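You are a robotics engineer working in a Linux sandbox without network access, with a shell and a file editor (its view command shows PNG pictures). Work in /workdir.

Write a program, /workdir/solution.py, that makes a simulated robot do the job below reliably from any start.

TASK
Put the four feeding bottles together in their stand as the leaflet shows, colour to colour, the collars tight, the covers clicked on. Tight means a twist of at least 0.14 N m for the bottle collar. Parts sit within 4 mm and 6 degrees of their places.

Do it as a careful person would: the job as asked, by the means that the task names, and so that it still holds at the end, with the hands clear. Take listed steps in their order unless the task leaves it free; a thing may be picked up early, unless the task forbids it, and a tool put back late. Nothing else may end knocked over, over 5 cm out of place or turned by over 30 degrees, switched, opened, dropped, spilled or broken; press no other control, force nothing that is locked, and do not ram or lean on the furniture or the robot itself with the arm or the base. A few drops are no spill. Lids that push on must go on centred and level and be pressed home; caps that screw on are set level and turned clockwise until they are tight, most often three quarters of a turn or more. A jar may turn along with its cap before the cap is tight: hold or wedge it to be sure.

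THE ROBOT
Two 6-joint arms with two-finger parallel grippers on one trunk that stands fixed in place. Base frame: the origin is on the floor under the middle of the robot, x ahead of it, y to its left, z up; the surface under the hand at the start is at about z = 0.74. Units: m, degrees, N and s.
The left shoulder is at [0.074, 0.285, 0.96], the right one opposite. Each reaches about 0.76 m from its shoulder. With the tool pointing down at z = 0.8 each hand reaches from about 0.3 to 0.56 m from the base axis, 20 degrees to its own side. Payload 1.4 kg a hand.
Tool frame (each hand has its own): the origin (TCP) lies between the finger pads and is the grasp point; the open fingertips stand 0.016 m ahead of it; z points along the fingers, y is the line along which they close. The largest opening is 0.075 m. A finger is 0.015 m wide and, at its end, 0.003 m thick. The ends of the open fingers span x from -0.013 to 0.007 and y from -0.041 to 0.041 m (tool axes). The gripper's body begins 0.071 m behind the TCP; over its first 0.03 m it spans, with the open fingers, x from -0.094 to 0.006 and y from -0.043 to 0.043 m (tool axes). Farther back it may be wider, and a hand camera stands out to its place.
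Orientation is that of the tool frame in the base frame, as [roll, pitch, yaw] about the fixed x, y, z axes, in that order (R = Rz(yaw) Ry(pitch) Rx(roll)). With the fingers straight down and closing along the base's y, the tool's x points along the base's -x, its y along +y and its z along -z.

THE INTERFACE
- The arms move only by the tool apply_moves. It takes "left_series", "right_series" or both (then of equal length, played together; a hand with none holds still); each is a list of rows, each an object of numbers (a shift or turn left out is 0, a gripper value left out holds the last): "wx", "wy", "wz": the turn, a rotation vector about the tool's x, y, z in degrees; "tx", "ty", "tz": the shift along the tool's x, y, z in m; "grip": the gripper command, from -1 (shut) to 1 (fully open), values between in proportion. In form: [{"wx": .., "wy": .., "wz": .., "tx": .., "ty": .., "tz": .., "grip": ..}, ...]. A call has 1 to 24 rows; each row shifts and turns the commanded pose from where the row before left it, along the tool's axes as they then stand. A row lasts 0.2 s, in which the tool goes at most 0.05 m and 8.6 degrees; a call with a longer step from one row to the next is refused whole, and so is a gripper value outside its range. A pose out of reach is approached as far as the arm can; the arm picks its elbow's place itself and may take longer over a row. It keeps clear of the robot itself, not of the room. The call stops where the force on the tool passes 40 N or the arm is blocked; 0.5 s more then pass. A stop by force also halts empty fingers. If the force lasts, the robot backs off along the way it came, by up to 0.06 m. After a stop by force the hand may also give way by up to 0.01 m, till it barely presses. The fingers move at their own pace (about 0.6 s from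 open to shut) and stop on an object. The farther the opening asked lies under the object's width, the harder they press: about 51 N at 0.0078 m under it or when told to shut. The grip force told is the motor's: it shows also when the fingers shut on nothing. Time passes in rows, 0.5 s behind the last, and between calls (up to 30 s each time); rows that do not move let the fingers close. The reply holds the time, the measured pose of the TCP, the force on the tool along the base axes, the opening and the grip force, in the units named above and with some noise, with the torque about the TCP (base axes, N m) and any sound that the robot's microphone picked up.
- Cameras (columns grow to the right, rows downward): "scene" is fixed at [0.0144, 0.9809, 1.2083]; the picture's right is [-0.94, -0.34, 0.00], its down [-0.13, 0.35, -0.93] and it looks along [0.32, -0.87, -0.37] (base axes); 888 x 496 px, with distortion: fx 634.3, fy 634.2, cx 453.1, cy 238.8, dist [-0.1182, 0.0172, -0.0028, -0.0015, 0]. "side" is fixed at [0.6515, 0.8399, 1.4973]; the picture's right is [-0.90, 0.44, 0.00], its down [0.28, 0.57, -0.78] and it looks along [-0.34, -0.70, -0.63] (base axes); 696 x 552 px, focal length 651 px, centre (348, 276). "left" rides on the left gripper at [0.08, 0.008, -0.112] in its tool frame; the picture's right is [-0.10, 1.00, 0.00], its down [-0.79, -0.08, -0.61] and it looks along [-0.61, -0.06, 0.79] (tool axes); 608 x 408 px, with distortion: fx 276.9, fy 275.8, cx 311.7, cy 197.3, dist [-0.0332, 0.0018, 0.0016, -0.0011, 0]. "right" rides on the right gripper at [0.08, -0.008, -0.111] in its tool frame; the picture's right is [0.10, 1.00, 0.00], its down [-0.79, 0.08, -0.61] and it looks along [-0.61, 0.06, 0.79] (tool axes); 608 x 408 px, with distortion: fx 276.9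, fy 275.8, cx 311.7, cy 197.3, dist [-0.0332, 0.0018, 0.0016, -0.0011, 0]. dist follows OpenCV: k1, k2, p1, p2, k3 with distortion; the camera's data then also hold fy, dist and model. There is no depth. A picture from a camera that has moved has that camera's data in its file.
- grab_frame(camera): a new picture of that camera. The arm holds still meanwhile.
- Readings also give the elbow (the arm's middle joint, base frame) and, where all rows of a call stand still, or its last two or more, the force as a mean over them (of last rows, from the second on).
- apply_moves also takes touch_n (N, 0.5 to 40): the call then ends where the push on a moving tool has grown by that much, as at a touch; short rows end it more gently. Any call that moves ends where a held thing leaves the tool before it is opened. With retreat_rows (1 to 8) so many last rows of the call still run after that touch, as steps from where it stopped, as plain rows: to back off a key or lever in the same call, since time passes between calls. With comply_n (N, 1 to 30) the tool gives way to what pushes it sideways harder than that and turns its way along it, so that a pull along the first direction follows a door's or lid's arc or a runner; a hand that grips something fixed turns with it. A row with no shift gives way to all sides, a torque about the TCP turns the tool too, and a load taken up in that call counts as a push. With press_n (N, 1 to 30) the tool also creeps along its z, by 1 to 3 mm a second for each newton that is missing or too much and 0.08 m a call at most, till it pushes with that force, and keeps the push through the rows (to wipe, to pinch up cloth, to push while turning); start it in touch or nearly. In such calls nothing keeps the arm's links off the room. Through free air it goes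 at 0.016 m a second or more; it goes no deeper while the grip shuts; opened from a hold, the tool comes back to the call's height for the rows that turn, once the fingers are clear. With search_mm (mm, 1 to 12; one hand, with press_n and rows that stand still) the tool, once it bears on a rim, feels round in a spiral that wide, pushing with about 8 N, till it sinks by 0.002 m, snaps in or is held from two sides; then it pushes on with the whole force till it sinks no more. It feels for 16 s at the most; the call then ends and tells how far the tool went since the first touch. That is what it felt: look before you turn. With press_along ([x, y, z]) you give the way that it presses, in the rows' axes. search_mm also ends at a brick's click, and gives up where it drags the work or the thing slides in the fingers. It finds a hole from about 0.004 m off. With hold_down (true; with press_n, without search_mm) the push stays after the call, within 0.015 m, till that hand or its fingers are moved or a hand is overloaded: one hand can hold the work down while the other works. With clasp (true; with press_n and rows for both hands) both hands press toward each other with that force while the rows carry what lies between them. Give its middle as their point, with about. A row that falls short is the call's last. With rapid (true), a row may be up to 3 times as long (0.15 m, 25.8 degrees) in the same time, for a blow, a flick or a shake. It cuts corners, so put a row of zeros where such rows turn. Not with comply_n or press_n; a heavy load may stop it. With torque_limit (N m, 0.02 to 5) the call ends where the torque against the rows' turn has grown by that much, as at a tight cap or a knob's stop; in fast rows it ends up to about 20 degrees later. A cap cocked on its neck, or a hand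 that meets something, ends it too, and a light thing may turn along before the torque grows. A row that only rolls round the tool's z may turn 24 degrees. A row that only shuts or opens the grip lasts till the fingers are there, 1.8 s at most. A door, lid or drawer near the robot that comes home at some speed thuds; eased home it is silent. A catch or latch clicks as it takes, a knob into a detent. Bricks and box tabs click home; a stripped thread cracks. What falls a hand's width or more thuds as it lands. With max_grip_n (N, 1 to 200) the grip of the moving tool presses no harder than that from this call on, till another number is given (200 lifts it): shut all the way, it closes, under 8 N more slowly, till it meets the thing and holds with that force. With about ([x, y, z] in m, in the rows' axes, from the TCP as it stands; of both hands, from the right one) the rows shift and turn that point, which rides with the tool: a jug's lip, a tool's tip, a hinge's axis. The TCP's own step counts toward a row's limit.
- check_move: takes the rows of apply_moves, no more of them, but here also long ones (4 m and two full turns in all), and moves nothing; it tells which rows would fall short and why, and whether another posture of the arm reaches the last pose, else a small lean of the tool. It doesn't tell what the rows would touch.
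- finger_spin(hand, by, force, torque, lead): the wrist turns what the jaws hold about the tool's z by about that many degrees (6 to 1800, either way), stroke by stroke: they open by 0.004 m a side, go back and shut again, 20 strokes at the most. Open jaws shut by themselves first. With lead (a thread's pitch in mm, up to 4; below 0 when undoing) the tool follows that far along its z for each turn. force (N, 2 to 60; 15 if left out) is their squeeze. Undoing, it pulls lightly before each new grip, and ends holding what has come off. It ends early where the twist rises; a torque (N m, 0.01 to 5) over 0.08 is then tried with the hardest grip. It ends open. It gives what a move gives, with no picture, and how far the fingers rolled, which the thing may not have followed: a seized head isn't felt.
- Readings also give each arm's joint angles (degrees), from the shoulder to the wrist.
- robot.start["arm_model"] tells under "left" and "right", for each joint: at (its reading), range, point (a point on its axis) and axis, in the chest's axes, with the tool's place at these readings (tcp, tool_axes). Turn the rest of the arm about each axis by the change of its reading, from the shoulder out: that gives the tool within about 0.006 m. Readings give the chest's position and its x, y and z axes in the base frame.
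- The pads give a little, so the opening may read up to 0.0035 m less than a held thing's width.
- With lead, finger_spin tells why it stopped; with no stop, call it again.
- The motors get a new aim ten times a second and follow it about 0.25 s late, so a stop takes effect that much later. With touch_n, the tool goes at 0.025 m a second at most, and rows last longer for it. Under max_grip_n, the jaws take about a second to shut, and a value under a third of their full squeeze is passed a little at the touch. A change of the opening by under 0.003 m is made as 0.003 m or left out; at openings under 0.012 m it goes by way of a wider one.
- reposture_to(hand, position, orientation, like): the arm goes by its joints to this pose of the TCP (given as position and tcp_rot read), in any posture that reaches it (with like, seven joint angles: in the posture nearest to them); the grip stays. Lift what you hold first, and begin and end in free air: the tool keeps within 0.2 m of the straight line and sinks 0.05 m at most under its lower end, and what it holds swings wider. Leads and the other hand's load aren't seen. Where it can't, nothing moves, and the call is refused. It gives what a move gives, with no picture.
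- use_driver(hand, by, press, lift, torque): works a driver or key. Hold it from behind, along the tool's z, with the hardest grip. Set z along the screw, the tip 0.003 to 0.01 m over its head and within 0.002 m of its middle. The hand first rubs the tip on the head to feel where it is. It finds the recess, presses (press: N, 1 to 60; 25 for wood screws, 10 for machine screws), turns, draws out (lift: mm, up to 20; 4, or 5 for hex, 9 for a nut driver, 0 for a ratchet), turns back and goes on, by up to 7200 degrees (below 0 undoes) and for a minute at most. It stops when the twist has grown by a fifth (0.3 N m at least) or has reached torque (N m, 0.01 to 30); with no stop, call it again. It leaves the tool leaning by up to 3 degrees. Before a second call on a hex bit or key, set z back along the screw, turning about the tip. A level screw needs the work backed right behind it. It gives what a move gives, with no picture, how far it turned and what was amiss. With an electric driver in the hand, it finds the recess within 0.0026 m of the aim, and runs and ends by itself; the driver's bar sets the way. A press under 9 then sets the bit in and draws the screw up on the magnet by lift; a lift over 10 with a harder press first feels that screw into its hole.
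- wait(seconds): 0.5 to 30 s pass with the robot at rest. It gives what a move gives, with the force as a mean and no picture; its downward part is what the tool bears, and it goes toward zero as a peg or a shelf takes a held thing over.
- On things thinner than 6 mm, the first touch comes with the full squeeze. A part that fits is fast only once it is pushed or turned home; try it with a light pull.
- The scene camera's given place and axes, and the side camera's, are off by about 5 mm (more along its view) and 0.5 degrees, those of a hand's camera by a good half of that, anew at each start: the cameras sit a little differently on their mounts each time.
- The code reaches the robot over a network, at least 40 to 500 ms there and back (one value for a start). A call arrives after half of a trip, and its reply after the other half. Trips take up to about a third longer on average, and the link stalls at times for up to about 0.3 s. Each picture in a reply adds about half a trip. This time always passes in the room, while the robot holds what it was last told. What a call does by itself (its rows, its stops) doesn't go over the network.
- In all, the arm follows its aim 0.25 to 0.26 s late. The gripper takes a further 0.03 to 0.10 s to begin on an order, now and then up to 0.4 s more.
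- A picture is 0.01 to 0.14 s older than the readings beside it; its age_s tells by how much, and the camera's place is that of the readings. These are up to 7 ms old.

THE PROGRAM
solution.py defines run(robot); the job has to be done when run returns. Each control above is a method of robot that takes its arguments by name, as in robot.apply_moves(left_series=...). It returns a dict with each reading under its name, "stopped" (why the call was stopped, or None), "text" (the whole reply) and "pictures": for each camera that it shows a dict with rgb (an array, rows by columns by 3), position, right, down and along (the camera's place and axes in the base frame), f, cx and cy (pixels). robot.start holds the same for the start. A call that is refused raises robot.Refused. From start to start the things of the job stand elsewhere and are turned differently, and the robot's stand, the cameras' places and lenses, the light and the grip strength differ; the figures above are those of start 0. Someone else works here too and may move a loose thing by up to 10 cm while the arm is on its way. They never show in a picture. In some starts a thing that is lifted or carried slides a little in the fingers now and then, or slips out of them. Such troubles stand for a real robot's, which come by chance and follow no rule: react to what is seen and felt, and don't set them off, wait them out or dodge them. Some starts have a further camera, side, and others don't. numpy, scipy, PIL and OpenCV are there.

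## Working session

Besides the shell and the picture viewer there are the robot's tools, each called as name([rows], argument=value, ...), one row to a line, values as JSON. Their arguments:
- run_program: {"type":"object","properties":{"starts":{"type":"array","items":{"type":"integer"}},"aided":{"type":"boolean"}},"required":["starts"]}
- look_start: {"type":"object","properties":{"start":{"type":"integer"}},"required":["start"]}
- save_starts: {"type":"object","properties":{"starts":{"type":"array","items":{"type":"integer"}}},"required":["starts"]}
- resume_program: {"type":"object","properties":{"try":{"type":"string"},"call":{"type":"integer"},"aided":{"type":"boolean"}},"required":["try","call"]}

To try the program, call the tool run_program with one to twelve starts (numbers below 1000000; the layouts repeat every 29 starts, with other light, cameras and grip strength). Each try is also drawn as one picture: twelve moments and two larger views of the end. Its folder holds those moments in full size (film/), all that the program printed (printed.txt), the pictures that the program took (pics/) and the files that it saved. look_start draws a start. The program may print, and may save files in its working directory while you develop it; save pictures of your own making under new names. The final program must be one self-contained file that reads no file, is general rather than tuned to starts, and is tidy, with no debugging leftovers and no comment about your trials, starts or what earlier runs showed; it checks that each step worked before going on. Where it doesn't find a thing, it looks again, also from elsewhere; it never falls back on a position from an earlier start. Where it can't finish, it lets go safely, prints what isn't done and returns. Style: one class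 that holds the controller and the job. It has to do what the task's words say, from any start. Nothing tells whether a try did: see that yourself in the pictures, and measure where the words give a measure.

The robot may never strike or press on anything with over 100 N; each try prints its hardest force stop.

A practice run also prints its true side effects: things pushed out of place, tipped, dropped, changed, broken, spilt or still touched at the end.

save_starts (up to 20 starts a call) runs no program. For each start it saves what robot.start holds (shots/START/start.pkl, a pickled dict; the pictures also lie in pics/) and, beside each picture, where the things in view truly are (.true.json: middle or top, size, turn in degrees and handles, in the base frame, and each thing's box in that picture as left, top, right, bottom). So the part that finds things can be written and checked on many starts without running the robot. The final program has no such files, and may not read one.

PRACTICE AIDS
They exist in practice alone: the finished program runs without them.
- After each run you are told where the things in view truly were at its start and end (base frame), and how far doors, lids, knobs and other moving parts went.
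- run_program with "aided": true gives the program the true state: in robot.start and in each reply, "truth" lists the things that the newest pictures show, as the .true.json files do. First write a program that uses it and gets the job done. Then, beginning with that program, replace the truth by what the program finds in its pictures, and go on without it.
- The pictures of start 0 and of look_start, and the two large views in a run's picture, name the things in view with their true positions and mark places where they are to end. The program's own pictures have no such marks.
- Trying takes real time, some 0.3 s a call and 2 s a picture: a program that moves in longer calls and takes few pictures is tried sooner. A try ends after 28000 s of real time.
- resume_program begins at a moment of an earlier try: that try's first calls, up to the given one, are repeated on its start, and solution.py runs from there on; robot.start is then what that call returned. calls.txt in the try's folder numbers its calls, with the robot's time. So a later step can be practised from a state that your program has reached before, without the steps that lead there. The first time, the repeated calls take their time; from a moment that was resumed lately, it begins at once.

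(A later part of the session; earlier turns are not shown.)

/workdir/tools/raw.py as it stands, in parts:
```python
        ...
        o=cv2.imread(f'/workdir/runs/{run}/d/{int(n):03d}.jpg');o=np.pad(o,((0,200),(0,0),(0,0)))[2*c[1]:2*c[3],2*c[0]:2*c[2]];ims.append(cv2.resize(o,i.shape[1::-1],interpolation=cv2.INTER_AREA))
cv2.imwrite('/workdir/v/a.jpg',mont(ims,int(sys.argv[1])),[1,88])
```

run_program(starts=[124,101,102,103,104,105,106,107,108,109,110,111])

```text
start 124: the program ran to its end; ended at 2015 s after 1272 calls; force stops 0; side effects: none; picture: runs/039_start124/film.png
truly, at the start (base frame, m): bottle stand middle [0.516, 0.044, 0.758], turned -91.0 degrees; feeding bottle middle [0.502, 0.504, 0.802], turned 113.0 degrees; vent tube middle [0.411, 0.199, 0.755], turned -26.0 degrees; latex teat middle [0.435, -0.3, 0.76], turned 120.0 degrees; feeding bottle middle [0.415, 0.421, 0.802], turned 43.0 degrees; vent tube middle [0.619, 0.158, 0.751], turned 91.0 degrees; latex teat middle [0.72, -0.053, 0.76], turned -128.0 degrees; feeding bottle middle [0.655, 0.35, 0.802], turned 130.0 degrees; vent tube middle [0.329, 0.146, 0.755], turned -65.0 degrees; latex teat middle [0.412, -0.096, 0.76], turned 46.0 degrees; feeding bottle middle [0.478, 0.309, 0.802], turned -86.0 degrees; vent tube middle [0.628, 0.251, 0.751], turned 20.0 degrees; latex teat middle [0.369, -0.013, 0.76], turned 101.0 degrees; bottle collar middle [0.685, -0.165, 0.75], turned 60.0 degrees; teat cover middle [0.545, -0.387, 0.765], turned -67.0 degrees; bottle collar middle [0.678, 0.034, 0.75], turned -41.0 degrees
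truly, at the end (base frame, m): bottle stand middle [0.518, 0.043, 0.758], turned -91.0 degrees; feeding bottle middle [0.526, 0.178, 0.81], turned -64.0 degrees; vent tube middle [0.519, -0.093, 0.831], turned 26.0 degrees; latex teat middle [0.519, -0.093, 0.894], turned -83.0 degrees; feeding bottle middle [0.523, 0.088, 0.81], turned 149.0 degrees; vent tube middle [0.521, -0.001, 0.831], turned -34.0 degrees; latex teat middle [0.523, 0.088, 0.894], turned 133.0 degrees; feeding bottle middle [0.521, -0.002, 0.81], turned -70.0 degrees; vent tube middle [0.524, 0.087, 0.831], turned -109.0 degrees; latex teat middle [0.522, -0.001, 0.894], turned -80.0 degrees; feeding bottle middle [0.519, -0.092, 0.81], turned 56.0 degrees; vent tube middle [0.527, 0.177, 0.831], turned -122.0 degrees; latex teat middle [0.527, 0.177, 0.894], turned -4.0 degrees; bottle collar middle [0.526, 0.178, 0.87], turned 82.0 degrees; teat cover middle [0.526, 0.178, 0.896], turned 2.0 degrees; bottle collar middle [0.523, 0.088, 0.87], turned -23.0 degrees
The bottle for the green ring: the left arm was stopped: stopped in row 22 (left hand): the held thing left the tool; the commanded pose is now the measured one.
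The vent for the pink ring: it does not show in the fingers.
The left hand is not free yet: there is no room to set it down.
The left hand is not free yet: there is no room to set it down.
The left hand is not free yet: there is no room to set it down.
The collar for the green ring: it is not where it was.
The cover for the yellow ring: the right hand does not get to its place.
The cover for the yellow ring: the right arm was stopped: stopped in row 10 (right hand): the held thing left the tool; the commanded pose is now the measured one.
All four bottles are put together.

start 101: the program ran to its end; ended at 1591 s after 968 calls; force stops 0; side effects: none; picture: runs/039_start101/film.png
truly, at the start (base frame, m): bottle stand middle [0.417, 0.117, 0.758], turned -79.0 degrees; feeding bottle middle [0.472, 0.639, 0.802], turned -106.0 degrees; vent tube middle [0.213, 0.439, 0.75], turned 113.0 degrees; latex teat middle [0.258, -0.093, 0.76], turned -103.0 degrees; feeding bottle middle [0.527, 0.541, 0.802], turned -160.0 degrees; vent tube middle [0.251, 0.511, 0.751], turned -174.0 degrees; latex teat middle [0.279, -0.168, 0.76], turned 49.0 degrees; feeding bottle middle [0.567, 0.341, 0.802], turned -140.0 degrees; vent tube middle [0.391, 0.403, 0.751], turned -59.0 degrees; latex teat middle [0.296, 0.099, 0.76], turned -83.0 degrees; feeding bottle middle [0.392, 0.492, 0.802], turned 55.0 degrees; vent tube middle [0.572, 0.247, 0.751], turned 10.0 degrees; latex teat middle [0.306, -0.251, 0.76], turned 180.0 degrees; bottle collar middle [0.381, -0.198, 0.75], turned -99.0 degrees; teat cover middle [0.566, -0.118, 0.765], turned -120.0 degrees; bottle collar middle [0.225, 0.008, 0.75], turned -12.0 degrees
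truly, at the end (base frame, m): bottle stand middle [0.417, 0.117, 0.758], turned -79.0 degrees; feeding bottle middle [0.397, 0.252, 0.81], turned 102.0 degrees; vent tube middle [0.414, 0.163, 0.831], turned -97.0 degrees; latex teat middle [0.414, 0.163, 0.894], turned 173.0 degrees; feeding bottle middle [0.414, 0.163, 0.81], turned -5.0 degrees; vent tube middle [0.397, 0.253, 0.831], turned 42.0 degrees; latex teat middle [0.429, 0.075, 0.894], turned -40.0 degrees; feeding bottle middle [0.43, 0.075, 0.81], turned 61.0 degrees; vent tube middle [0.429, 0.075, 0.831], turned 14.0 degrees; latex teat middle [0.397, 0.252, 0.894], turned 143.0 degrees; feeding bottle middle [0.446, -0.015, 0.81], turned -124.0 degrees; vent tube middle [0.446, -0.015, 0.831], turned -62.0 degrees; latex teat middle [0.446, -0.016, 0.894], turned 108.0 degrees; bottle collar middle [0.397, 0.252, 0.87], turned 27.0 degrees; teat cover middle [0.397, 0.252, 0.896], turned -70.0 degrees; bottle collar middle [0.414, 0.163, 0.87], turned 124.0 degrees
The collar for the blue ring: it is not where it was.
All four bottles are put together.

start 102: the program ran to its end; ended at 1700 s after 1051 calls; force stops 0; side effects: none; picture: runs/039_start102/film.png
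truly, at the start (base frame, m): bottle stand middle [0.418, 0.112, 0.758], turned -94.0 degrees; feeding bottle middle [0.577, 0.454, 0.802], turned -44.0 degrees; vent tube middle [0.22, 0.113, 0.751], turned -165.0 degrees; latex teat middle [0.214, 0.019, 0.76], turned 72.0 degrees; feeding bottle middle [0.511, 0.359, 0.802], turned -16.0 degrees; vent tube middle [0.316, 0.063, 0.751], turned 103.0 degrees; latex teat middle [0.605, 0.074, 0.76], turned -147.0 degrees; feeding bottle middle [0.283, 0.423, 0.802], turned -171.0 degrees; vent tube middle [0.214, 0.328, 0.754], turned 107.0 degrees; latex teat middle [0.257, -0.175, 0.76], turned 43.0 degrees; feeding bottle middle [0.412, 0.38, 0.802], turned 144.0 degrees; vent tube middle [0.533, 0.161, 0.751], turned 68.0 degrees; latex teat middle [0.524, -0.271, 0.76], turned -98.0 degrees; bottle collar middle [0.31, -0.006, 0.75], turned 134.0 degrees; teat cover middle [0.605, -0.002, 0.765], turned -45.0 degrees; bottle collar middle [0.291, -0.255, 0.75], turned 159.0 degrees
truly, at the end (base frame, m): bottle stand middle [0.418, 0.112, 0.758], turned -94.0 degrees; feeding bottle middle [0.431, 0.245, 0.81], turned 169.0 degrees; vent tube middle [0.419, 0.066, 0.831], turned 13.0 degrees; latex teat middle [0.425, 0.156, 0.894], turned 66.0 degrees; feeding bottle middle [0.424, 0.156, 0.81], turned -167.0 degrees; vent tube middle [0.413, -0.024, 0.831], turned 79.0 degrees; latex teat middle [0.432, 0.246, 0.894], turned 121.0 degrees; feeding bottle middle [0.419, 0.065, 0.81], turned -6.0 degrees; vent tube middle [0.432, 0.245, 0.831], turned -96.0 degrees; latex teat middle [0.419, 0.066, 0.894], turned -5.0 degrees; feeding bottle middle [0.413, -0.024, 0.81], turned -33.0 degrees; vent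 tube middle [0.425, 0.156, 0.831], turned 71.0 degrees; latex teat middle [0.413, -0.024, 0.894], turned -176.0 degrees; bottle collar middle [0.431, 0.245, 0.87], turned 19.0 degrees; teat cover middle [0.431, 0.245, 0.896], turned 3.0 degrees; bottle collar middle [0.424, 0.156, 0.87], turned -54.0 degrees
The teat for the yellow ring: the teat does not sit in its place.
All four bottles are put together.

start 103: the program ran to its end; ended at 1629 s after 1044 calls; force stops 0; side effects: none; picture: runs/039_start103/film.png
truly, at the start (base frame, m): bottle stand middle [0.462, -0.029, 0.758], turned -92.0 degrees; feeding bottle middle [0.371, 0.332, 0.802], turned -51.0 degrees; vent tube middle [0.325, 0.051, 0.755], turned 105.0 degrees; latex teat middle [0.206, 0.102, 0.76], turned 78.0 degrees; feeding bottle middle [0.474, 0.263, 0.802], turned 6.0 degrees; vent tube middle [0.324, 0.422, 0.751], turned 82.0 degrees; latex teat middle [0.315, -0.08, 0.76], turned -170.0 degrees; feeding bottle middle [0.643, 0.352, 0.802], turned -23.0 degrees; vent tube middle [0.219, 0.234, 0.75], turned 60.0 degrees; latex teat middle [0.297, -0.336, 0.76], turned -7.0 degrees; feeding bottle middle [0.246, 0.298, 0.802], turned -170.0 degrees; vent tube middle [0.562, 0.035, 0.751], turned 163.0 degrees; latex teat middle [0.242, -0.109, 0.76], turned -2.0 degrees; bottle collar middle [0.661, -0.328, 0.75], turned 169.0 degrees; teat cover middle [0.339, -0.452, 0.765], turned -165.0 degrees; bottle collar middle [0.522, -0.28, 0.75], turned 145.0 degrees
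truly, at the end (base frame, m): bottle stand middle [0.463, -0.03, 0.758], turned -92.0 degrees; feeding bottle middle [0.472, 0.106, 0.81], turned -157.0 degrees; vent tube middle [0.464, -0.075, 0.831], turned -174.0 degrees; latex teat middle [0.472, 0.107, 0.894], turned -105.0 degrees; feeding bottle middle [0.469, 0.016, 0.81], turned -139.0 degrees; vent tube middle [0.472, 0.107, 0.831], turned 8.0 degrees; latex teat middle [0.469, 0.015, 0.894], turned 86.0 degrees; feeding bottle middle [0.465, -0.075, 0.81], turned 23.0 degrees; vent tube middle [0.468, 0.015, 0.831], turned 32.0 degrees; latex teat middle [0.464, -0.166, 0.894], turned -61.0 degrees; feeding bottle middle [0.464, -0.165, 0.81], turned 83.0 degrees; vent tube middle [0.464, -0.166, 0.831], turned -6.0 degrees; latex teat middle [0.464, -0.074, 0.894], turned 28.0 degrees; bottle collar middle [0.472, 0.106, 0.87], turned -10.0 degrees; teat cover middle [0.472, 0.106, 0.896], turned -24.0 degrees; bottle collar middle [0.469, 0.016, 0.87], turned -113.0 degrees
The vent for the blue ring: the left hand does not get to its place.
The vent for the blue ring: it is not where it was.
The vent for the blue ring: it is not where it was.
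All four bottles are put together.

start 104: the program ran to its end; ended at 1490 s after 1002 calls; force stops 0; side effects: none; picture: runs/039_start104/film.png
truly, at the start (base frame, m): bottle stand middle [0.476, 0.0, 0.758], turned -90.0 degrees; feeding bottle middle [0.482, 0.314, 0.802], turned -25.0 degrees; vent tube middle [0.412, 0.376, 0.751], turned 163.0 degrees; latex teat middle [0.356, -0.284, 0.76], turned 45.0 degrees; feeding bottle middle [0.564, 0.104, 0.802], turned 179.0 degrees; vent tube middle [0.615, 0.006, 0.751], turned -73.0 degrees; latex teat middle [0.533, -0.362, 0.76], turned -179.0 degrees; feeding bottle middle [0.638, 0.171, 0.802], turned -22.0 degrees; vent tube middle [0.576, 0.236, 0.751], turned -136.0 degrees; latex teat middle [0.274, -0.275, 0.76], turned -98.0 degrees; feeding bottle middle [0.368, 0.279, 0.802], turned 69.0 degrees; vent tube middle [0.382, 0.049, 0.755], turned -97.0 degrees; latex teat middle [0.358, -0.104, 0.76], turned 149.0 degrees; bottle collar middle [0.378, -0.472, 0.75], turned 98.0 degrees; teat cover middle [0.628, -0.5, 0.765], turned 18.0 degrees; bottle collar middle [0.62, -0.252, 0.75], turned 2.0 degrees
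truly, at the end (base frame, m): bottle stand middle [0.476, -0.001, 0.758], turned -90.0 degrees; feeding bottle middle [0.48, 0.135, 0.81], turned 145.0 degrees; vent tube middle [0.48, 0.136, 0.831], turned -48.0 degrees; latex teat middle [0.481, -0.046, 0.894], turned 101.0 degrees; feeding bottle middle [0.481, 0.044, 0.81], turned 20.0 degrees; vent tube middle [0.48, -0.135, 0.831], turned 90.0 degrees; latex teat middle [0.48, -0.135, 0.894], turned 83.0 degrees; feeding bottle middle [0.481, -0.046, 0.81], turned -126.0 degrees; vent tube middle [0.481, 0.044, 0.831], turned -4.0 degrees; latex teat middle [0.481, 0.044, 0.894], turned 178.0 degrees; feeding bottle middle [0.479, -0.136, 0.81], turned -97.0 degrees; vent tube middle [0.481, -0.046, 0.831], turned 79.0 degrees; latex teat middle [0.48, 0.136, 0.894], turned 67.0 degrees; bottle collar middle [0.48, 0.135, 0.87], turned 167.0 degrees; teat cover middle [0.48, 0.135, 0.896], turned 88.0 degrees; bottle collar middle [0.481, 0.044, 0.87], turned 85.0 degrees
The cover for the green ring: it is not where it was.
All four bottles are put together.

start 105: the program ran to its end; ended at 1780 s after 1036 calls; force stops 0; side effects: none; picture: runs/039_start105/film.png
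truly, at the start (base frame, m): bottle stand middle [0.463, 0.075, 0.758], turned -94.0 degrees; feeding bottle middle [0.657, 0.111, 0.802], turned -39.0 degrees; vent tube middle [0.638, 0.249, 0.751], turned -138.0 degrees; latex teat middle [0.45, -0.23, 0.76], turned 113.0 degrees; feeding bottle middle [0.502, 0.311, 0.802], turned -80.0 degrees; vent tube middle [0.543, 0.14, 0.751], turned 34.0 degrees; latex teat middle [0.33, -0.22, 0.76], turned 7.0 degrees; feeding bottle middle [0.308, 0.478, 0.802], turned -180.0 degrees; vent tube middle [0.57, 0.182, 0.751], turned 160.0 degrees; latex teat middle [0.557, -0.183, 0.76], turned -49.0 degrees; feeding bottle middle [0.493, 0.539, 0.802], turned 110.0 degrees; vent tube middle [0.277, 0.079, 0.751], turned 87.0 degrees; latex teat middle [0.273, -0.109, 0.76], turned 77.0 degrees; bottle collar middle [0.362, -0.42, 0.75], turned 121.0 degrees; teat cover middle [0.658, -0.244, 0.765], turned 32.0 degrees; bottle collar middle [0.603, -0.039, 0.75], turned 103.0 degrees
truly, at the end (base frame, m): bottle stand middle [0.462, 0.075, 0.758], turned -94.0 degrees; feeding bottle middle [0.475, 0.209, 0.81], turned -138.0 degrees; vent tube middle [0.476, 0.209, 0.831], turned -87.0 degrees; latex teat middle [0.457, -0.061, 0.894], turned -14.0 degrees; feeding bottle middle [0.469, 0.12, 0.81], turned 129.0 degrees; vent tube middle [0.469, 0.121, 0.831], turned -79.0 degrees; latex teat middle [0.464, 0.03, 0.894], turned -125.0 degrees; feeding bottle middle [0.464, 0.03, 0.81], turned -13.0 degrees; vent tube middle [0.464, 0.03, 0.831], turned -11.0 degrees; latex teat middle [0.469, 0.121, 0.894], turned -92.0 degrees; feeding bottle middle [0.458, -0.061, 0.81], turned -97.0 degrees; vent tube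 middle [0.457, -0.061, 0.831], turned -91.0 degrees; latex teat middle [0.476, 0.209, 0.894], turned 16.0 degrees; bottle collar middle [0.475, 0.209, 0.87], turned -148.0 degrees; teat cover middle [0.475, 0.209, 0.896], turned 82.0 degrees; bottle collar middle [0.469, 0.12, 0.87], turned -158.0 degrees
The collar for the yellow ring: it does not show in the fingers.
All four bottles are put together.

start 106: the program ran to its end; ended at 1784 s after 976 calls; force stops 0; side effects: none; picture: runs/039_start106/film.png
truly, at the start (base frame, m): bottle stand middle [0.429, 0.101, 0.758], turned -86.0 degrees; feeding bottle middle [0.701, 0.325, 0.802], turned -139.0 degrees; vent tube middle [0.475, 0.571, 0.751], turned 9.0 degrees; latex teat middle [0.333, 0.229, 0.76], turned -79.0 degrees; feeding bottle middle [0.563, 0.166, 0.802], turned -47.0 degrees; vent tube middle [0.259, 0.405, 0.751], turned 151.0 degrees; latex teat middle [0.282, -0.007, 0.76], turned -49.0 degrees; feeding bottle middle [0.386, 0.59, 0.802], turned 175.0 degrees; vent tube middle [0.53, 0.263, 0.751], turned 8.0 degrees; latex teat middle [0.325, -0.283, 0.76], turned 46.0 degrees; feeding bottle middle [0.498, 0.408, 0.802], turned -117.0 degrees; vent tube middle [0.345, 0.162, 0.751], turned 37.0 degrees; latex teat middle [0.444, -0.282, 0.76], turned 38.0 degrees; bottle collar middle [0.525, -0.459, 0.75], turned 10.0 degrees; teat cover middle [0.585, 0.083, 0.765], turned -82.0 degrees; bottle collar middle [0.587, -0.081, 0.75], turned 179.0 degrees
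truly, at the end (base frame, m): bottle stand middle [0.429, 0.101, 0.758], turned -86.0 degrees; feeding bottle middle [0.425, 0.235, 0.81], turned 170.0 degrees; vent tube middle [0.426, 0.236, 0.831], turned -20.0 degrees; latex teat middle [0.425, 0.236, 0.894], turned -89.0 degrees; feeding bottle middle [0.43, 0.146, 0.81], turned 148.0 degrees; vent tube middle [0.43, 0.147, 0.831], turned 0.0 degrees; latex teat middle [0.43, 0.147, 0.894], turned -135.0 degrees; feeding bottle middle [0.436, 0.058, 0.81], turned -27.0 degrees; vent tube middle [0.435, 0.057, 0.831], turned -53.0 degrees; latex teat middle [0.441, -0.034, 0.894], turned -18.0 degrees; feeding bottle middle [0.442, -0.034, 0.81], turned 23.0 degrees; vent tube middle [0.441, -0.034, 0.831], turned 87.0 degrees; latex teat middle [0.435, 0.057, 0.894], turned -20.0 degrees; bottle collar middle [0.425, 0.235, 0.87], turned 178.0 degrees; teat cover middle [0.425, 0.235, 0.896], turned -32.0 degrees; bottle collar middle [0.43, 0.146, 0.87], turned -97.0 degrees
The bottle for the green ring: the left arm was stopped: stopped in row 22 (left hand): the held thing left the tool; the commanded pose is now the measured one.
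The bottle for the green ring: the bottle does not sit in its place.
The teat for the green ring: the teat does not sit in its place.
All four bottles are put together.

start 107: the program ran to its end; ended at 1511 s after 1017 calls; force stops 0; side effects: none; picture: runs/039_start107/film.png
truly, at the start (base frame, m): bottle stand middle [0.436, 0.106, 0.758], turned -90.0 degrees; feeding bottle middle [0.595, 0.326, 0.802], turned -5.0 degrees; vent tube middle [0.344, 0.527, 0.751], turned 162.0 degrees; latex teat middle [0.435, -0.133, 0.76], turned 69.0 degrees; feeding bottle middle [0.507, 0.42, 0.802], turned 54.0 degrees; vent tube middle [0.511, 0.21, 0.755], turned 93.0 degrees; latex teat middle [0.223, -0.028, 0.76], turned -9.0 degrees; feeding bottle middle [0.541, 0.024, 0.802], turned -133.0 degrees; vent tube middle [0.259, 0.432, 0.751], turned 120.0 degrees; latex teat middle [0.372, -0.151, 0.76], turned 42.0 degrees; feeding bottle middle [0.593, 0.521, 0.802], turned -38.0 degrees; vent tube middle [0.52, 0.264, 0.751], turned -176.0 degrees; latex teat middle [0.55, -0.062, 0.76], turned 35.0 degrees; bottle collar middle [0.53, -0.445, 0.75], turned -63.0 degrees; teat cover middle [0.504, -0.349, 0.765], turned -136.0 degrees; bottle collar middle [0.616, -0.224, 0.75], turned 114.0 degrees
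truly, at the end (base frame, m): bottle stand middle [0.436, 0.106, 0.758], turned -90.0 degrees; feeding bottle middle [0.439, 0.241, 0.81], turned -156.0 degrees; vent tube middle [0.44, 0.242, 0.831], turned -85.0 degrees; latex teat middle [0.441, 0.06, 0.894], turned -35.0 degrees; feeding bottle middle [0.44, 0.149, 0.81], turned -125.0 degrees; vent tube middle [0.44, -0.031, 0.831], turned -17.0 degrees; latex teat middle [0.44, 0.242, 0.894], turned -80.0 degrees; feeding bottle middle [0.441, 0.059, 0.81], turned 111.0 degrees; vent tube middle [0.441, 0.15, 0.831], turned -64.0 degrees; latex teat middle [0.44, -0.031, 0.894], turned -24.0 degrees; feeding bottle middle [0.441, -0.031, 0.81], turned 151.0 degrees; vent tube middle [0.441, 0.06, 0.831], turned -42.0 degrees; latex teat middle [0.441, 0.149, 0.894], turned -34.0 degrees; bottle collar middle [0.439, 0.241, 0.87], turned 18.0 degrees; teat cover middle [0.439, 0.241, 0.896], turned -47.0 degrees; bottle collar middle [0.44, 0.149, 0.87], turned -122.0 degrees
The teat for the yellow ring: the teat does not sit in its place.
The teat for the blue ring: it is not where it was.
All four bottles are put together.

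start 108: the program ran to its end; ended at 1828 s after 1092 calls; force stops 0; side effects: none; picture: runs/039_start108/film.png
truly, at the start (base frame, m): bottle stand middle [0.478, 0.128, 0.758], turned -91.0 degrees; feeding bottle middle [0.406, 0.36, 0.802], turned -62.0 degrees; vent tube middle [0.607, 0.291, 0.751], turned -42.0 degrees; latex teat middle [0.312, 0.116, 0.76], turned -142.0 degrees; feeding bottle middle [0.685, 0.477, 0.802], turned 165.0 degrees; vent tube middle [0.317, 0.509, 0.751], turned -115.0 degrees; latex teat middle [0.376, -0.011, 0.76], turned -123.0 degrees; feeding bottle middle [0.594, 0.499, 0.802], turned -9.0 degrees; vent tube middle [0.264, 0.294, 0.753], turned -71.0 degrees; latex teat middle [0.381, 0.112, 0.76], turned -35.0 degrees; feeding bottle middle [0.591, 0.403, 0.802], turned -169.0 degrees; vent tube middle [0.305, 0.206, 0.755], turned 81.0 degrees; latex teat middle [0.7, -0.239, 0.76], turned -101.0 degrees; bottle collar middle [0.301, -0.365, 0.75], turned 71.0 degrees; teat cover middle [0.331, -0.237, 0.765], turned 162.0 degrees; bottle collar middle [0.6, 0.081, 0.75], turned -128.0 degrees
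truly, at the end (base frame, m): bottle stand middle [0.482, 0.128, 0.758], turned -90.0 degrees; feeding bottle middle [0.484, 0.263, 0.81], turned 79.0 degrees; vent tube middle [0.485, 0.173, 0.831], turned 10.0 degrees; latex teat middle [0.485, 0.264, 0.894], turned 120.0 degrees; feeding bottle middle [0.485, 0.173, 0.81], turned 46.0 degrees; vent tube middle [0.485, 0.264, 0.831], turned -57.0 degrees; latex teat middle [0.486, 0.083, 0.894], turned -145.0 degrees; feeding bottle middle [0.486, 0.083, 0.81], turned -102.0 degrees; vent tube middle [0.486, 0.084, 0.831], turned 92.0 degrees; latex teat middle [0.484, 0.173, 0.894], turned -119.0 degrees; feeding bottle middle [0.487, -0.006, 0.81], turned 1.0 degrees; vent tube middle [0.487, -0.005, 0.831], turned 152.0 degrees; latex teat middle [0.487, -0.006, 0.894], turned 159.0 degrees; bottle collar middle [0.484, 0.263, 0.87], turned -58.0 degrees; teat cover middle [0.484, 0.263, 0.896], turned -147.0 degrees; bottle collar middle [0.485, 0.173, 0.87], turned 33.0 degrees
All four bottles are put together.

start 109: the program ran to its end; ended at 1798 s after 1058 calls; force stops 0; side effects: none; picture: runs/039_start109/film.png
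truly, at the start (base frame, m): bottle stand middle [0.44, 0.033, 0.758], turned -90.0 degrees; feeding bottle middle [0.412, 0.493, 0.802], turned 90.0 degrees; vent tube middle [0.32, 0.506, 0.751], turned -10.0 degrees; latex teat middle [0.29, 0.01, 0.76], turned -180.0 degrees; feeding bottle middle [0.566, 0.144, 0.802], turned 53.0 degrees; vent tube middle [0.357, 0.097, 0.751], turned 142.0 degrees; latex teat middle [0.23, -0.014, 0.76], turned 25.0 degrees; feeding bottle middle [0.479, 0.369, 0.802], turned 11.0 degrees; vent tube middle [0.194, 0.272, 0.751], turned 82.0 degrees; latex teat middle [0.26, -0.274, 0.76], turned 38.0 degrees; feeding bottle middle [0.66, 0.409, 0.802], turned -83.0 degrees; vent tube middle [0.367, -0.026, 0.755], turned -92.0 degrees; latex teat middle [0.227, -0.077, 0.76], turned 113.0 degrees; bottle collar middle [0.343, -0.256, 0.75], turned 108.0 degrees; teat cover middle [0.552, 0.049, 0.765], turned 159.0 degrees; bottle collar middle [0.428, -0.315, 0.75], turned 2.0 degrees
truly, at the end (base frame, m): bottle stand middle [0.44, 0.033, 0.758], turned -90.0 degrees; feeding bottle middle [0.446, 0.168, 0.81], turned -121.0 degrees; vent tube middle [0.447, 0.169, 0.831], turned -77.0 degrees; latex teat middle [0.447, 0.169, 0.894], turned 169.0 degrees; feeding bottle middle [0.445, 0.079, 0.81], turned -76.0 degrees; vent tube middle [0.444, -0.01, 0.831], turned 18.0 degrees; latex teat middle [0.445, 0.078, 0.894], turned -25.0 degrees; feeding bottle middle [0.444, -0.011, 0.81], turned 174.0 degrees; vent tube middle [0.445, 0.078, 0.831], turned 137.0 degrees; latex teat middle [0.442, -0.103, 0.894], turned -40.0 degrees; feeding bottle middle [0.443, -0.102, 0.81], turned 80.0 degrees; vent tube middle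 [0.442, -0.103, 0.831], turned -20.0 degrees; latex teat middle [0.444, -0.01, 0.894], turned 47.0 degrees; bottle collar middle [0.446, 0.168, 0.87], turned -124.0 degrees; teat cover middle [0.446, 0.168, 0.896], turned -142.0 degrees; bottle collar middle [0.445, 0.079, 0.87], turned 102.0 degrees
The vent for the blue ring: the left hand does not get to its place.
The vent for the blue ring: it does not show in the fingers.
The cover for the yellow ring: it is not where it was.
All four bottles are put together.

start 110: the program ran to its end; ended at 1524 s after 1077 calls; force stops 0; side effects: none; picture: runs/039_start110/film.png
truly, at the start (base frame, m): bottle stand middle [0.477, 0.151, 0.758], turned -90.0 degrees; feeding bottle middle [0.529, 0.523, 0.802], turned -73.0 degrees; vent tube middle [0.34, 0.415, 0.751], turned 103.0 degrees; latex teat middle [0.258, 0.003, 0.76], turned -67.0 degrees; feeding bottle middle [0.687, 0.304, 0.802], turned 7.0 degrees; vent tube middle [0.457, 0.467, 0.751], turned -166.0 degrees; latex teat middle [0.275, -0.141, 0.76], turned -70.0 degrees; feeding bottle middle [0.618, 0.213, 0.802], turned -46.0 degrees; vent tube middle [0.288, 0.129, 0.751], turned 80.0 degrees; latex teat middle [0.251, 0.219, 0.76], turned -57.0 degrees; feeding bottle middle [0.368, 0.572, 0.802], turned -100.0 degrees; vent tube middle [0.374, 0.178, 0.754], turned 112.0 degrees; latex teat middle [0.671, -0.316, 0.76], turned -138.0 degrees; bottle collar middle [0.602, 0.076, 0.75], turned 117.0 degrees; teat cover middle [0.603, -0.228, 0.765], turned -111.0 degrees; bottle collar middle [0.4, -0.138, 0.75], turned 0.0 degrees
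truly, at the end (base frame, m): bottle stand middle [0.477, 0.149, 0.758], turned -90.0 degrees; feeding bottle middle [0.482, 0.283, 0.81], turned 78.0 degrees; vent tube middle [0.481, 0.103, 0.831], turned -11.0 degrees; latex teat middle [0.482, 0.192, 0.894], turned -130.0 degrees; feeding bottle middle [0.481, 0.193, 0.81], turned -129.0 degrees; vent tube middle [0.482, 0.283, 0.831], turned 33.0 degrees; feeding bottle middle [0.481, 0.104, 0.81], turned -159.0 degrees; vent tube middle [0.482, 0.015, 0.831], turned -91.0 degrees; latex teat middle [0.482, 0.283, 0.894], turned 179.0 degrees; feeding bottle middle [0.482, 0.014, 0.81], turned -1.0 degrees; vent tube middle [0.482, 0.193, 0.831], turned -4.0 degrees; latex teat middle [0.482, 0.015, 0.894], turned 101.0 degrees; bottle collar middle [0.482, 0.283, 0.87], turned -103.0 degrees; teat cover middle [0.482, 0.283, 0.896], turned -1.0 degrees; bottle collar middle [0.481, 0.193, 0.87], turned 94.0 degrees; teat cover middle [0.481, 0.193, 0.896], turned -165.0 degrees
The teat for the pink ring: the teat does not sit in its place.
All four bottles are put together.

start 111: the program ran to its end; ended at 1708 s after 1120 calls; force stops 0; side effects: none; picture: runs/039_start111/film.png
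truly, at the start (base frame, m): bottle stand middle [0.452, 0.109, 0.758], turned -91.0 degrees; feeding bottle middle [0.603, 0.31, 0.802], turned -121.0 degrees; vent tube middle [0.261, 0.189, 0.751], turned -157.0 degrees; latex teat middle [0.669, 0.114, 0.76], turned -170.0 degrees; feeding bottle middle [0.484, 0.447, 0.802], turned -68.0 degrees; vent tube middle [0.371, 0.279, 0.751], turned -123.0 degrees; latex teat middle [0.512, -0.126, 0.76], turned -18.0 degrees; feeding bottle middle [0.506, 0.366, 0.802], turned 6.0 degrees; vent tube middle [0.382, 0.047, 0.755], turned -110.0 degrees; latex teat middle [0.371, -0.257, 0.76], turned -178.0 degrees; feeding bottle middle [0.391, 0.463, 0.802], turned -141.0 degrees; vent tube middle [0.315, 0.372, 0.755], turned -167.0 degrees; latex teat middle [0.317, -0.266, 0.76], turned -14.0 degrees; bottle collar middle [0.453, -0.321, 0.75], turned -122.0 degrees; teat cover middle [0.55, 0.116, 0.765], turned 45.0 degrees; bottle collar middle [0.575, -0.394, 0.75], turned -62.0 degrees
truly, at the end (base frame, m): bottle stand middle [0.451, 0.109, 0.758], turned -91.0 degrees; feeding bottle middle [0.458, 0.245, 0.81], turned 118.0 degrees; vent tube middle [0.455, 0.063, 0.831], turned 46.0 degrees; latex teat middle [0.458, 0.244, 0.894], turned 111.0 degrees; feeding bottle middle [0.457, 0.154, 0.81], turned 81.0 degrees; vent tube middle [0.458, 0.154, 0.831], turned -97.0 degrees; latex teat middle [0.458, 0.154, 0.894], turned -102.0 degrees; feeding bottle middle [0.455, 0.063, 0.81], turned -93.0 degrees; vent tube middle [0.453, -0.027, 0.831], turned -36.0 degrees; latex teat middle [0.455, 0.062, 0.894], turned 88.0 degrees; feeding bottle middle [0.454, -0.028, 0.81], turned -2.0 degrees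; vent tube middle [0.458, 0.244, 0.831], turned -30.0 degrees; latex teat middle [0.453, -0.027, 0.894], turned 127.0 degrees; bottle collar middle [0.458, 0.245, 0.87], turned 37.0 degrees; teat cover middle [0.458, 0.245, 0.896], turned 117.0 degrees; bottle collar middle [0.457, 0.154, 0.87], turned 57.0 degrees
The teat for the green ring: the teat does not sit in its place.
The teat for the green ring: the teat does not sit in its place.
The teat for the green ring: it is not where it was.
All four bottles are put together.
```

```bash
cd /workdir; ls runs/039_start124 runs/039_start124/film; ls runs/039_start124/pics | wc -l; head -5 runs/039_start124/calls.txt | cut -c1-300; grep -c -i snap runs/039_start*/calls.txt; grep -i "torque" runs/039_start101/calls.txt | head -5 | cut -c1-300; df -h /workdir | tail -1
```

```text
runs/039_start124:
calls.txt
film
film.png
pics
printed.txt
solution.py

runs/039_start124/film:
00_0s.png
01_52s.png
02_103s.png
03_159s.png
04_299s.png
05_472s.png
06_733s.png
07_956s.png
08_1185s.png
09_1387s.png
10_1711s.png
11_2015s.png
502
1 3.1 s apply_moves
2 6.1 s apply_moves
3 6.3 s grab_frame
4 9.1 s apply_moves
5 9.3 s grab_frame
runs/039_start101/calls.txt:0
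runs/039_start102/calls.txt:0
runs/039_start103/calls.txt:0
runs/039_start104/calls.txt:0
runs/039_start105/calls.txt:0
runs/039_start106/calls.txt:0
runs/039_start107/calls.txt:0
runs/039_start108/calls.txt:0
runs/039_start109/calls.txt:0
runs/039_start110/calls.txt:0
runs/039_start111/calls.txt:0
runs/039_start124/calls.txt:0
/dev/vda        252G   17G   65G  20% /
```

View /workdir/runs/039_start124/film.png

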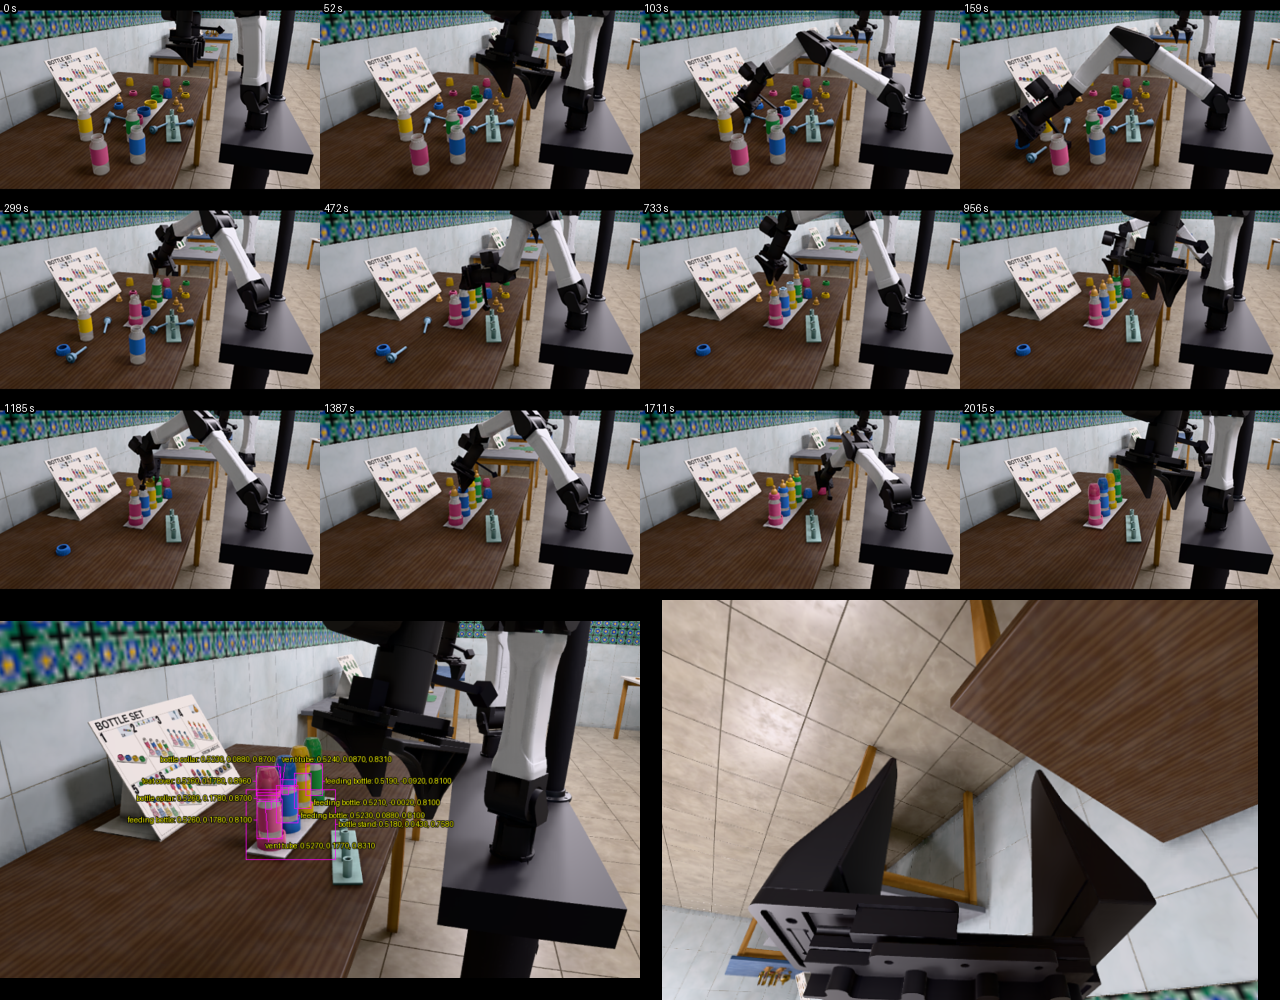

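```bash
cd /workdir && cat > tools/ends.py <<'E'
"""ends.py run : the last film frame of each try, cut round the stand"""
import sys,glob,cv2,numpy as np
ims=[]
for d in sorted(glob.glob('/workdir/runs/%s_start*'%sys.argv[1])):
    a=cv2.imread(sorted(glob.glob(d+'/film/*.png'))[-1]);h,w=a.shape[:2]
    hsv=cv2.cvtColor(a,cv2.COLOR_BGR2HSV);m=((hsv[...,0]>155)&(hsv[...,0]<174)&(hsv[...,1]>110)&(hsv[...,2]>70)).astype(np.uint8)
    n,_,st,c=cv2.connectedComponentsWithStats(cv2.morphologyEx(m,cv2.MORPH_CLOSE,np.ones((9,9))));x,y=c[1+st[1:,4].argmax()].astype(int)
    x=np.clip(x+25,110,w-110);y=np.clip(y-15,100,h-100)
    b=cv2.resize(a[y-100:y+100,x-110:x+110],(440,400),interpolation=cv2.INTER_CUBIC);cv2.putText(b,d.split('start')[1],(5,22),0,.8,(0,255,255),2);ims.append(b)
while len(ims)%4: ims.append(0*ims[0])
cv2.imwrite('/workdir/v/a.jpg',np.vstack([np.hstack(ims[i:i+4]) for i in range(0,len(ims),4)]))
E
python3 tools/ends.py 039
```

```text
(no output)
```

View /workdir/v/a.jpg

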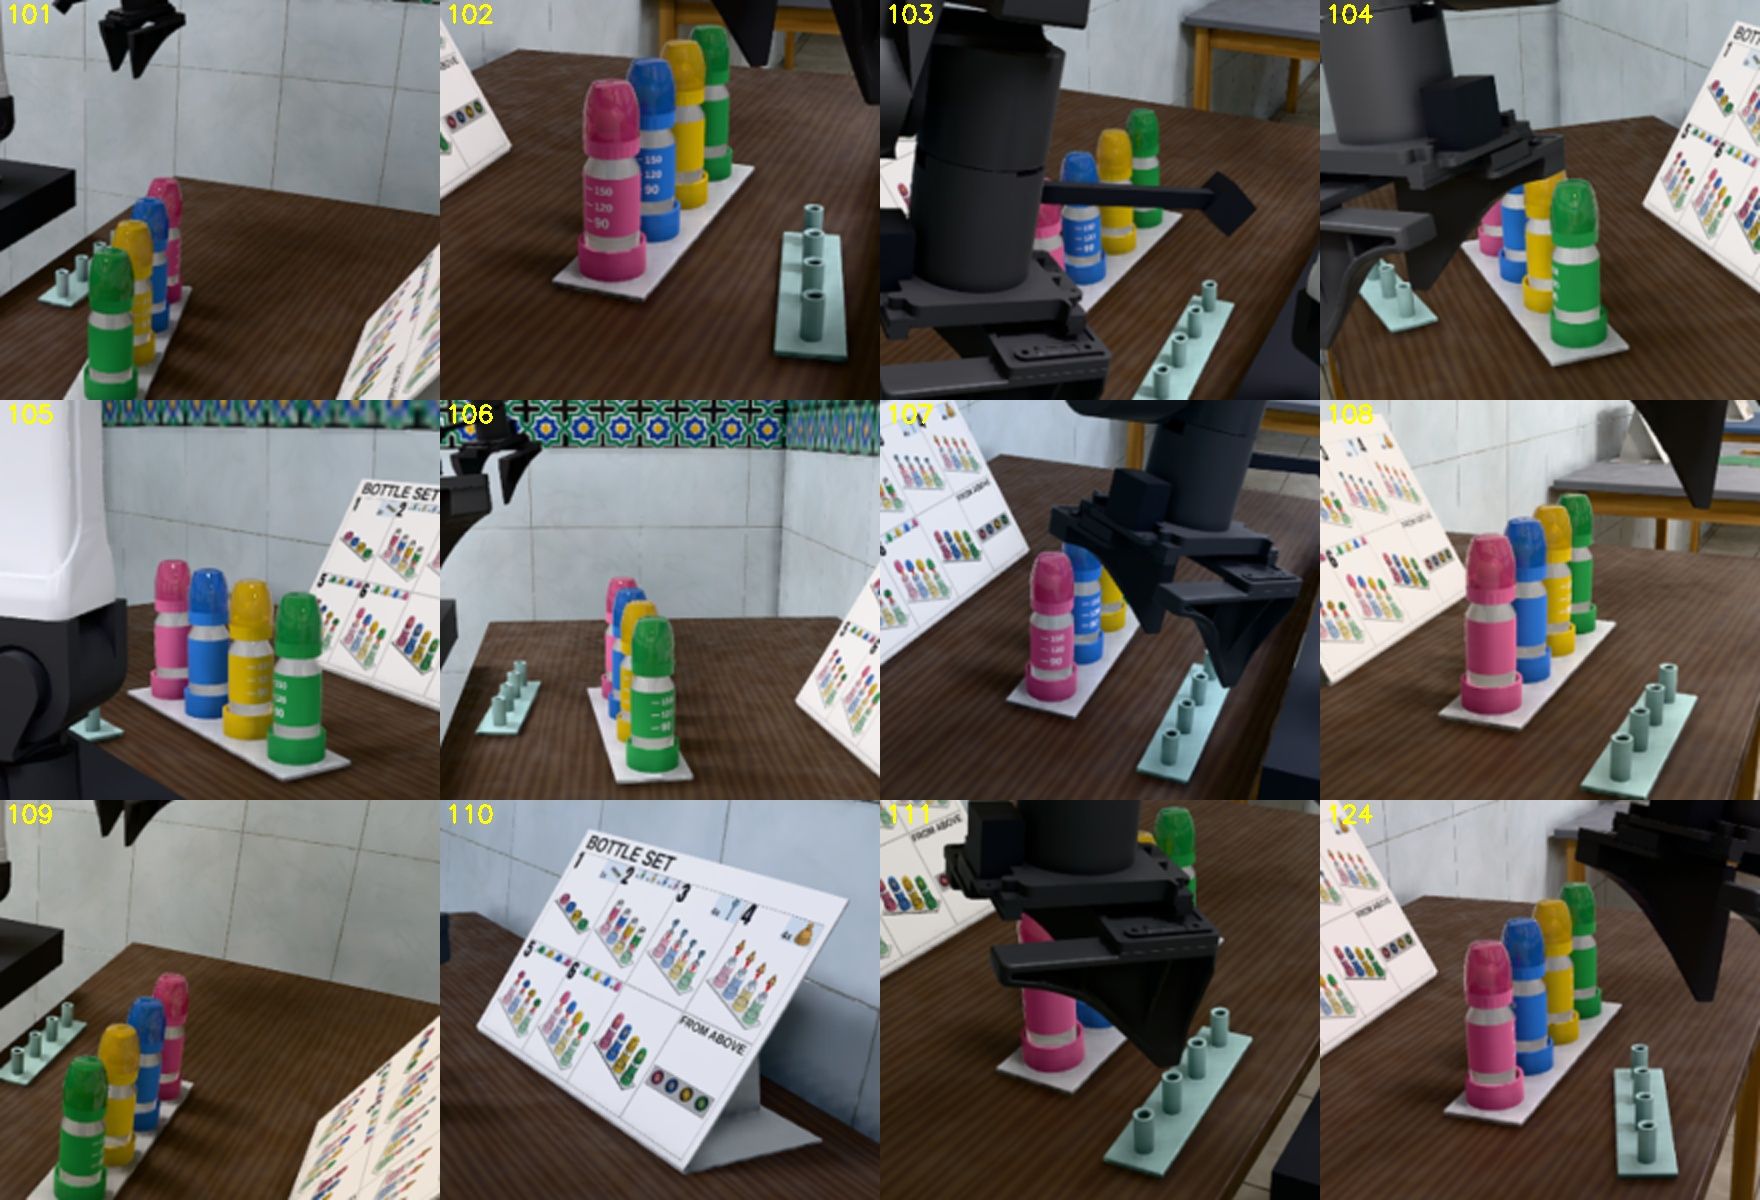

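```bash
cd /workdir && ls -t tools | head -60 | tr '\n' ' '; ls runs/039_start110/pics | tail -8; python3 - <<'E'
import glob,cv2,numpy as np
rows=[]
for s in (103,104,107,110,111):
    f=sorted(glob.glob('/workdir/runs/039_start%d/pics/*.png'%s)+glob.glob('/workdir/runs/039_start%d/pics/*.jpg'%s),key=lambda n:int(n.split('/')[-1].split('_')[0]))
    r=[]
    for k in (-22,-15,-8,-1):
        a=cv2.resize(cv2.imread(f[k]),(456,306));cv2.putText(a,'%d %s'%(s,f[k].split('/')[-1]),(5,18),0,.6,(0,255,255),2);r.append(a)
    rows.append(np.hstack(r))
cv2.imwrite('/workdir/v/a.jpg',np.vstack(rows))
E
grep -h -i -A3 "STROKE" runs/029_start*/log.txt | head -5 | cut -c1-250; grep -h "torque_limit" runs/034_start46/log.txt | head -24 | cut -c1-330
```

```text
ends.py redo_43.txt redo_44.txt redo_48.txt redo_56.txt redo.py why2.py drop.py flip2.py __pycache__ flip.py dry.py holds.py raw.py desc.py tr.py why.py survey_only.py edges.py bl3.py bl2.py bl.py plot.py ev.py wl.py wedge.py col.py full.py surv.py idt.py fix.py top.py stiff.py mont.py lg.sh ed.py replay.py build.sh geo.py kerr3.py kerr2.py kerr.py bundle.py calib.py truth.py dm.py up.py 983_left.json
983_left.png
987_left.json
987_left.png
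995_left.json
995_left.png
999_right.json
999_right.png
 STROKE right cost 7.3 angle 150 z [-0.06  0.34 -0.94] lean [0. 0. 0.]
  #518 674.5 right_series=1 max_grip_n=200 [0.4868, -0.1274, 0.9342] [179.7, 19.8, -159.5] F[7.4, 2.0, 1.7] T[-0.02, 0.08, 0.02] g59.8/0
  #519 677.4 right_series=11 [0.487, -0.1271, 0.9205] [178.8, 20.5, -79.9] F[4.2, 2.1, 2.0] T[-0.04, 0.03, -0.01] g59.8/0
  look 117 #520 right rinp85 rinb100 botp73 botb59 boty85 teay88 teay81 teay78 teay92 colp93 coly100 colg74
--
  #593 922.3 left_series=23 torque_limit=0.25 [0.4838, 0.137, 0.878] [-177.6, 13.3, 79.8] F[-4.5, 1.3, 9.6] T[0.07, -0.16, 0.07] g46.2/36
  #601 939.6 left_series=23 torque_limit=0.25 [0.4822, 0.1352, 0.8759] [-177.2, 13.4, 80.1] F[-2.6, 0.3, 9.7] T[0.01, -0.08, 0.04] g46.4/36
  #608 956.6 left_series=23 torque_limit=0.25 [0.4816, 0.1351, 0.8776] [-177.6, 13.4, 79.9] F[5.6, -0.9, 11.5] T[0.04, 0.0, 0.03] g46.4/33
  #615 974.2 left_series=23 torque_limit=0.25 [0.4829, 0.1349, 0.8786] [-177.6, 13.4, 80.2] F[1.8, -0.6, 12.3] T[-0.02, -0.07, 0.06] g46.6/34
  #630 1004.2 left_series=22 torque_limit=0.25 [0.4803, 0.1568, 0.8762] [-173.3, 17.2, 143.5] F[-1.2, -2.6, 15.2] T[-0.3, -0.05, 0.16] g46.2/36
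  #639 1020.3 left_series=22 torque_limit=0.25 [0.4827, 0.1542, 0.878] [-173.2, 11.8, -165.6] F[1.2, -0.4, 1.3] T[0.04, 0.0, -0.03] g46.2/33 stopped in row 7 (left hand): the torque grew by the amount asked; the commanded pose is now the measured one
  #641 1023.7 left_series=17 torque_limit=0.25 [0.4829, 0.1536, 0.8778] [-173.2, 12.5, -168.9] F[0.8, -0.3, 0.8] T[0.05, -0.06, -0.03] g46.2/33 stopped in row 3 (left hand): the torque grew by the amount asked; the commanded pose is now the measured one
  #713 1125.4 right_series=24 torque_limit=0.25 [0.4825, -0.1313, 0.8784] [177.4, 6.2, 145.9] F[-4.2, -3.3, 8.5] T[0.22, -0.07, 0.11] g46.6/33
  #714 1127.4 right_series=7 torque_limit=0.25 [0.4813, -0.1344, 0.8787] [177.8, 4.4, 98.0] F[-4.0, -0.6, 8.6] T[0.1, -0.15, 0.06] g46.6/33
  #723 1148.2 right_series=24 torque_limit=0.25 [0.481, -0.1321, 0.8795] [176.9, 6.5, 145.7] F[6.0, 1.9, 10.6] T[0.17, 0.14, 0.08] g46.6/34
  #724 1150.3 right_series=7 torque_limit=0.25 [0.4804, -0.1365, 0.8795] [177.2, 4.1, 98.0] F[1.8, 0.8, 9.3] T[0.12, -0.11, 0.08] g46.6/34
  #733 1172.1 right_series=24 torque_limit=0.25 [0.4819, -0.1342, 0.8808] [177.3, 6.8, 146.0] F[4.5, 1.4, 10.9] T[0.1, 0.11, 0.09] g46.9/34
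  #734 1174.1 right_series=7 torque_limit=0.25 [0.4796, -0.1367, 0.881] [177.2, 4.6, 98.5] F[-2.1, -0.1, 9.7] T[0.01, 0.08, 0.14] g46.9/34
  #753 1211.5 right_series=22 torque_limit=0.25 [0.4777, -0.1108, 0.8853] [-178.9, 16.7, 121.5] F[0.9, -0.6, 0.2] T[-0.04, 0.0, 0.0] g46.9/33 stopped in row 22 (right hand): the torque grew by the amount asked; the commanded pose is now the measured one
  #766 1227.9 right_series=22 torque_limit=0.25 [0.4786, -0.1095, 0.8844] [-173.1, 11.8, -172.2] F[3.2, 1.0, 1.9] T[0.0, 0.08, 0.02] g46.9/37 stopped in row 3 (right hand): the torque grew by the amount asked; the commanded pose is now the measured one
  #768 1230.6 right_series=21 torque_limit=0.25 [0.479, -0.1097, 0.8845] [-172.9, 11.9, -173.2] F[4.3, 1.2, 1.6] T[0.03, 0.09, 0.01] g46.9/36 stopped in row 3 (right hand): the torque grew by the amount asked; the commanded pose is now the measured one
  #816 1289.3 right_series=20 torque_limit=0.25 [0.477, -0.0343, 0.8807] [175.8, 24.2, 136.8] F[3.8, 2.4, 10.8] T[0.09, -0.06, 0.13] g46.7/36
  #824 1306.1 right_series=20 torque_limit=0.25 [0.4766, -0.0376, 0.8798] [175.5, 24.5, 136.6] F[1.7, 1.3, 9.3] T[0.09, -0.13, 0.07] g46.9/36
  #835 1326.0 right_series=20 torque_limit=0.25 [0.4745, -0.0366, 0.884] [175.7, 24.5, 137.2] F[-3.4, -3.2, 10.1] T[-0.08, 0.0, 0.08] g46.7/34
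  #844 1344.2 right_series=20 torque_limit=0.25 [0.4764, -0.035, 0.8798] [175.3, 23.8, 136.9] F[-3.2, -2.3, 9.0] T[0.09, -0.16, 0.08] g46.2/37
  #860 1372.0 right_series=22 torque_limit=0.25 [0.4744, -0.0212, 0.8867] [-175.9, 15.5, -113.4] F[-0.2, -0.3, 0.5] T[0.01, 0.0, -0.05] g46.9/34 stopped in row 10 (right hand): the torque grew by the amount asked; the commanded pose is now the measured one
  #862 1374.9 right_series=15 torque_limit=0.25 [0.4739, -0.0218, 0.8868] [-175.6, 14.9, -114.3] F[1.1, 0.1, 1.2] T[-0.03, 0.01, -0.05] g46.9/33 stopped in row 3 (right hand): the torque grew by the amount asked; the commanded pose is now the measured one
  #946 1504.5 left_series=18 torque_limit=0.25 [0.4851, 0.0492, 0.8762] [-178.3, 22.6, 90.3] F[-4.2, 1.4, 10.8] T[-0.06, -0.15, 0.07] g46.9/34
  #955 1521.3 left_series=18 torque_limit=0.25 [0.4833, 0.0494, 0.8746] [-178.0, 22.4, 90.2] F[-0.4, 0.4, 10.5] T[-0.09, -0.05, 0.05] g46.7/33
```

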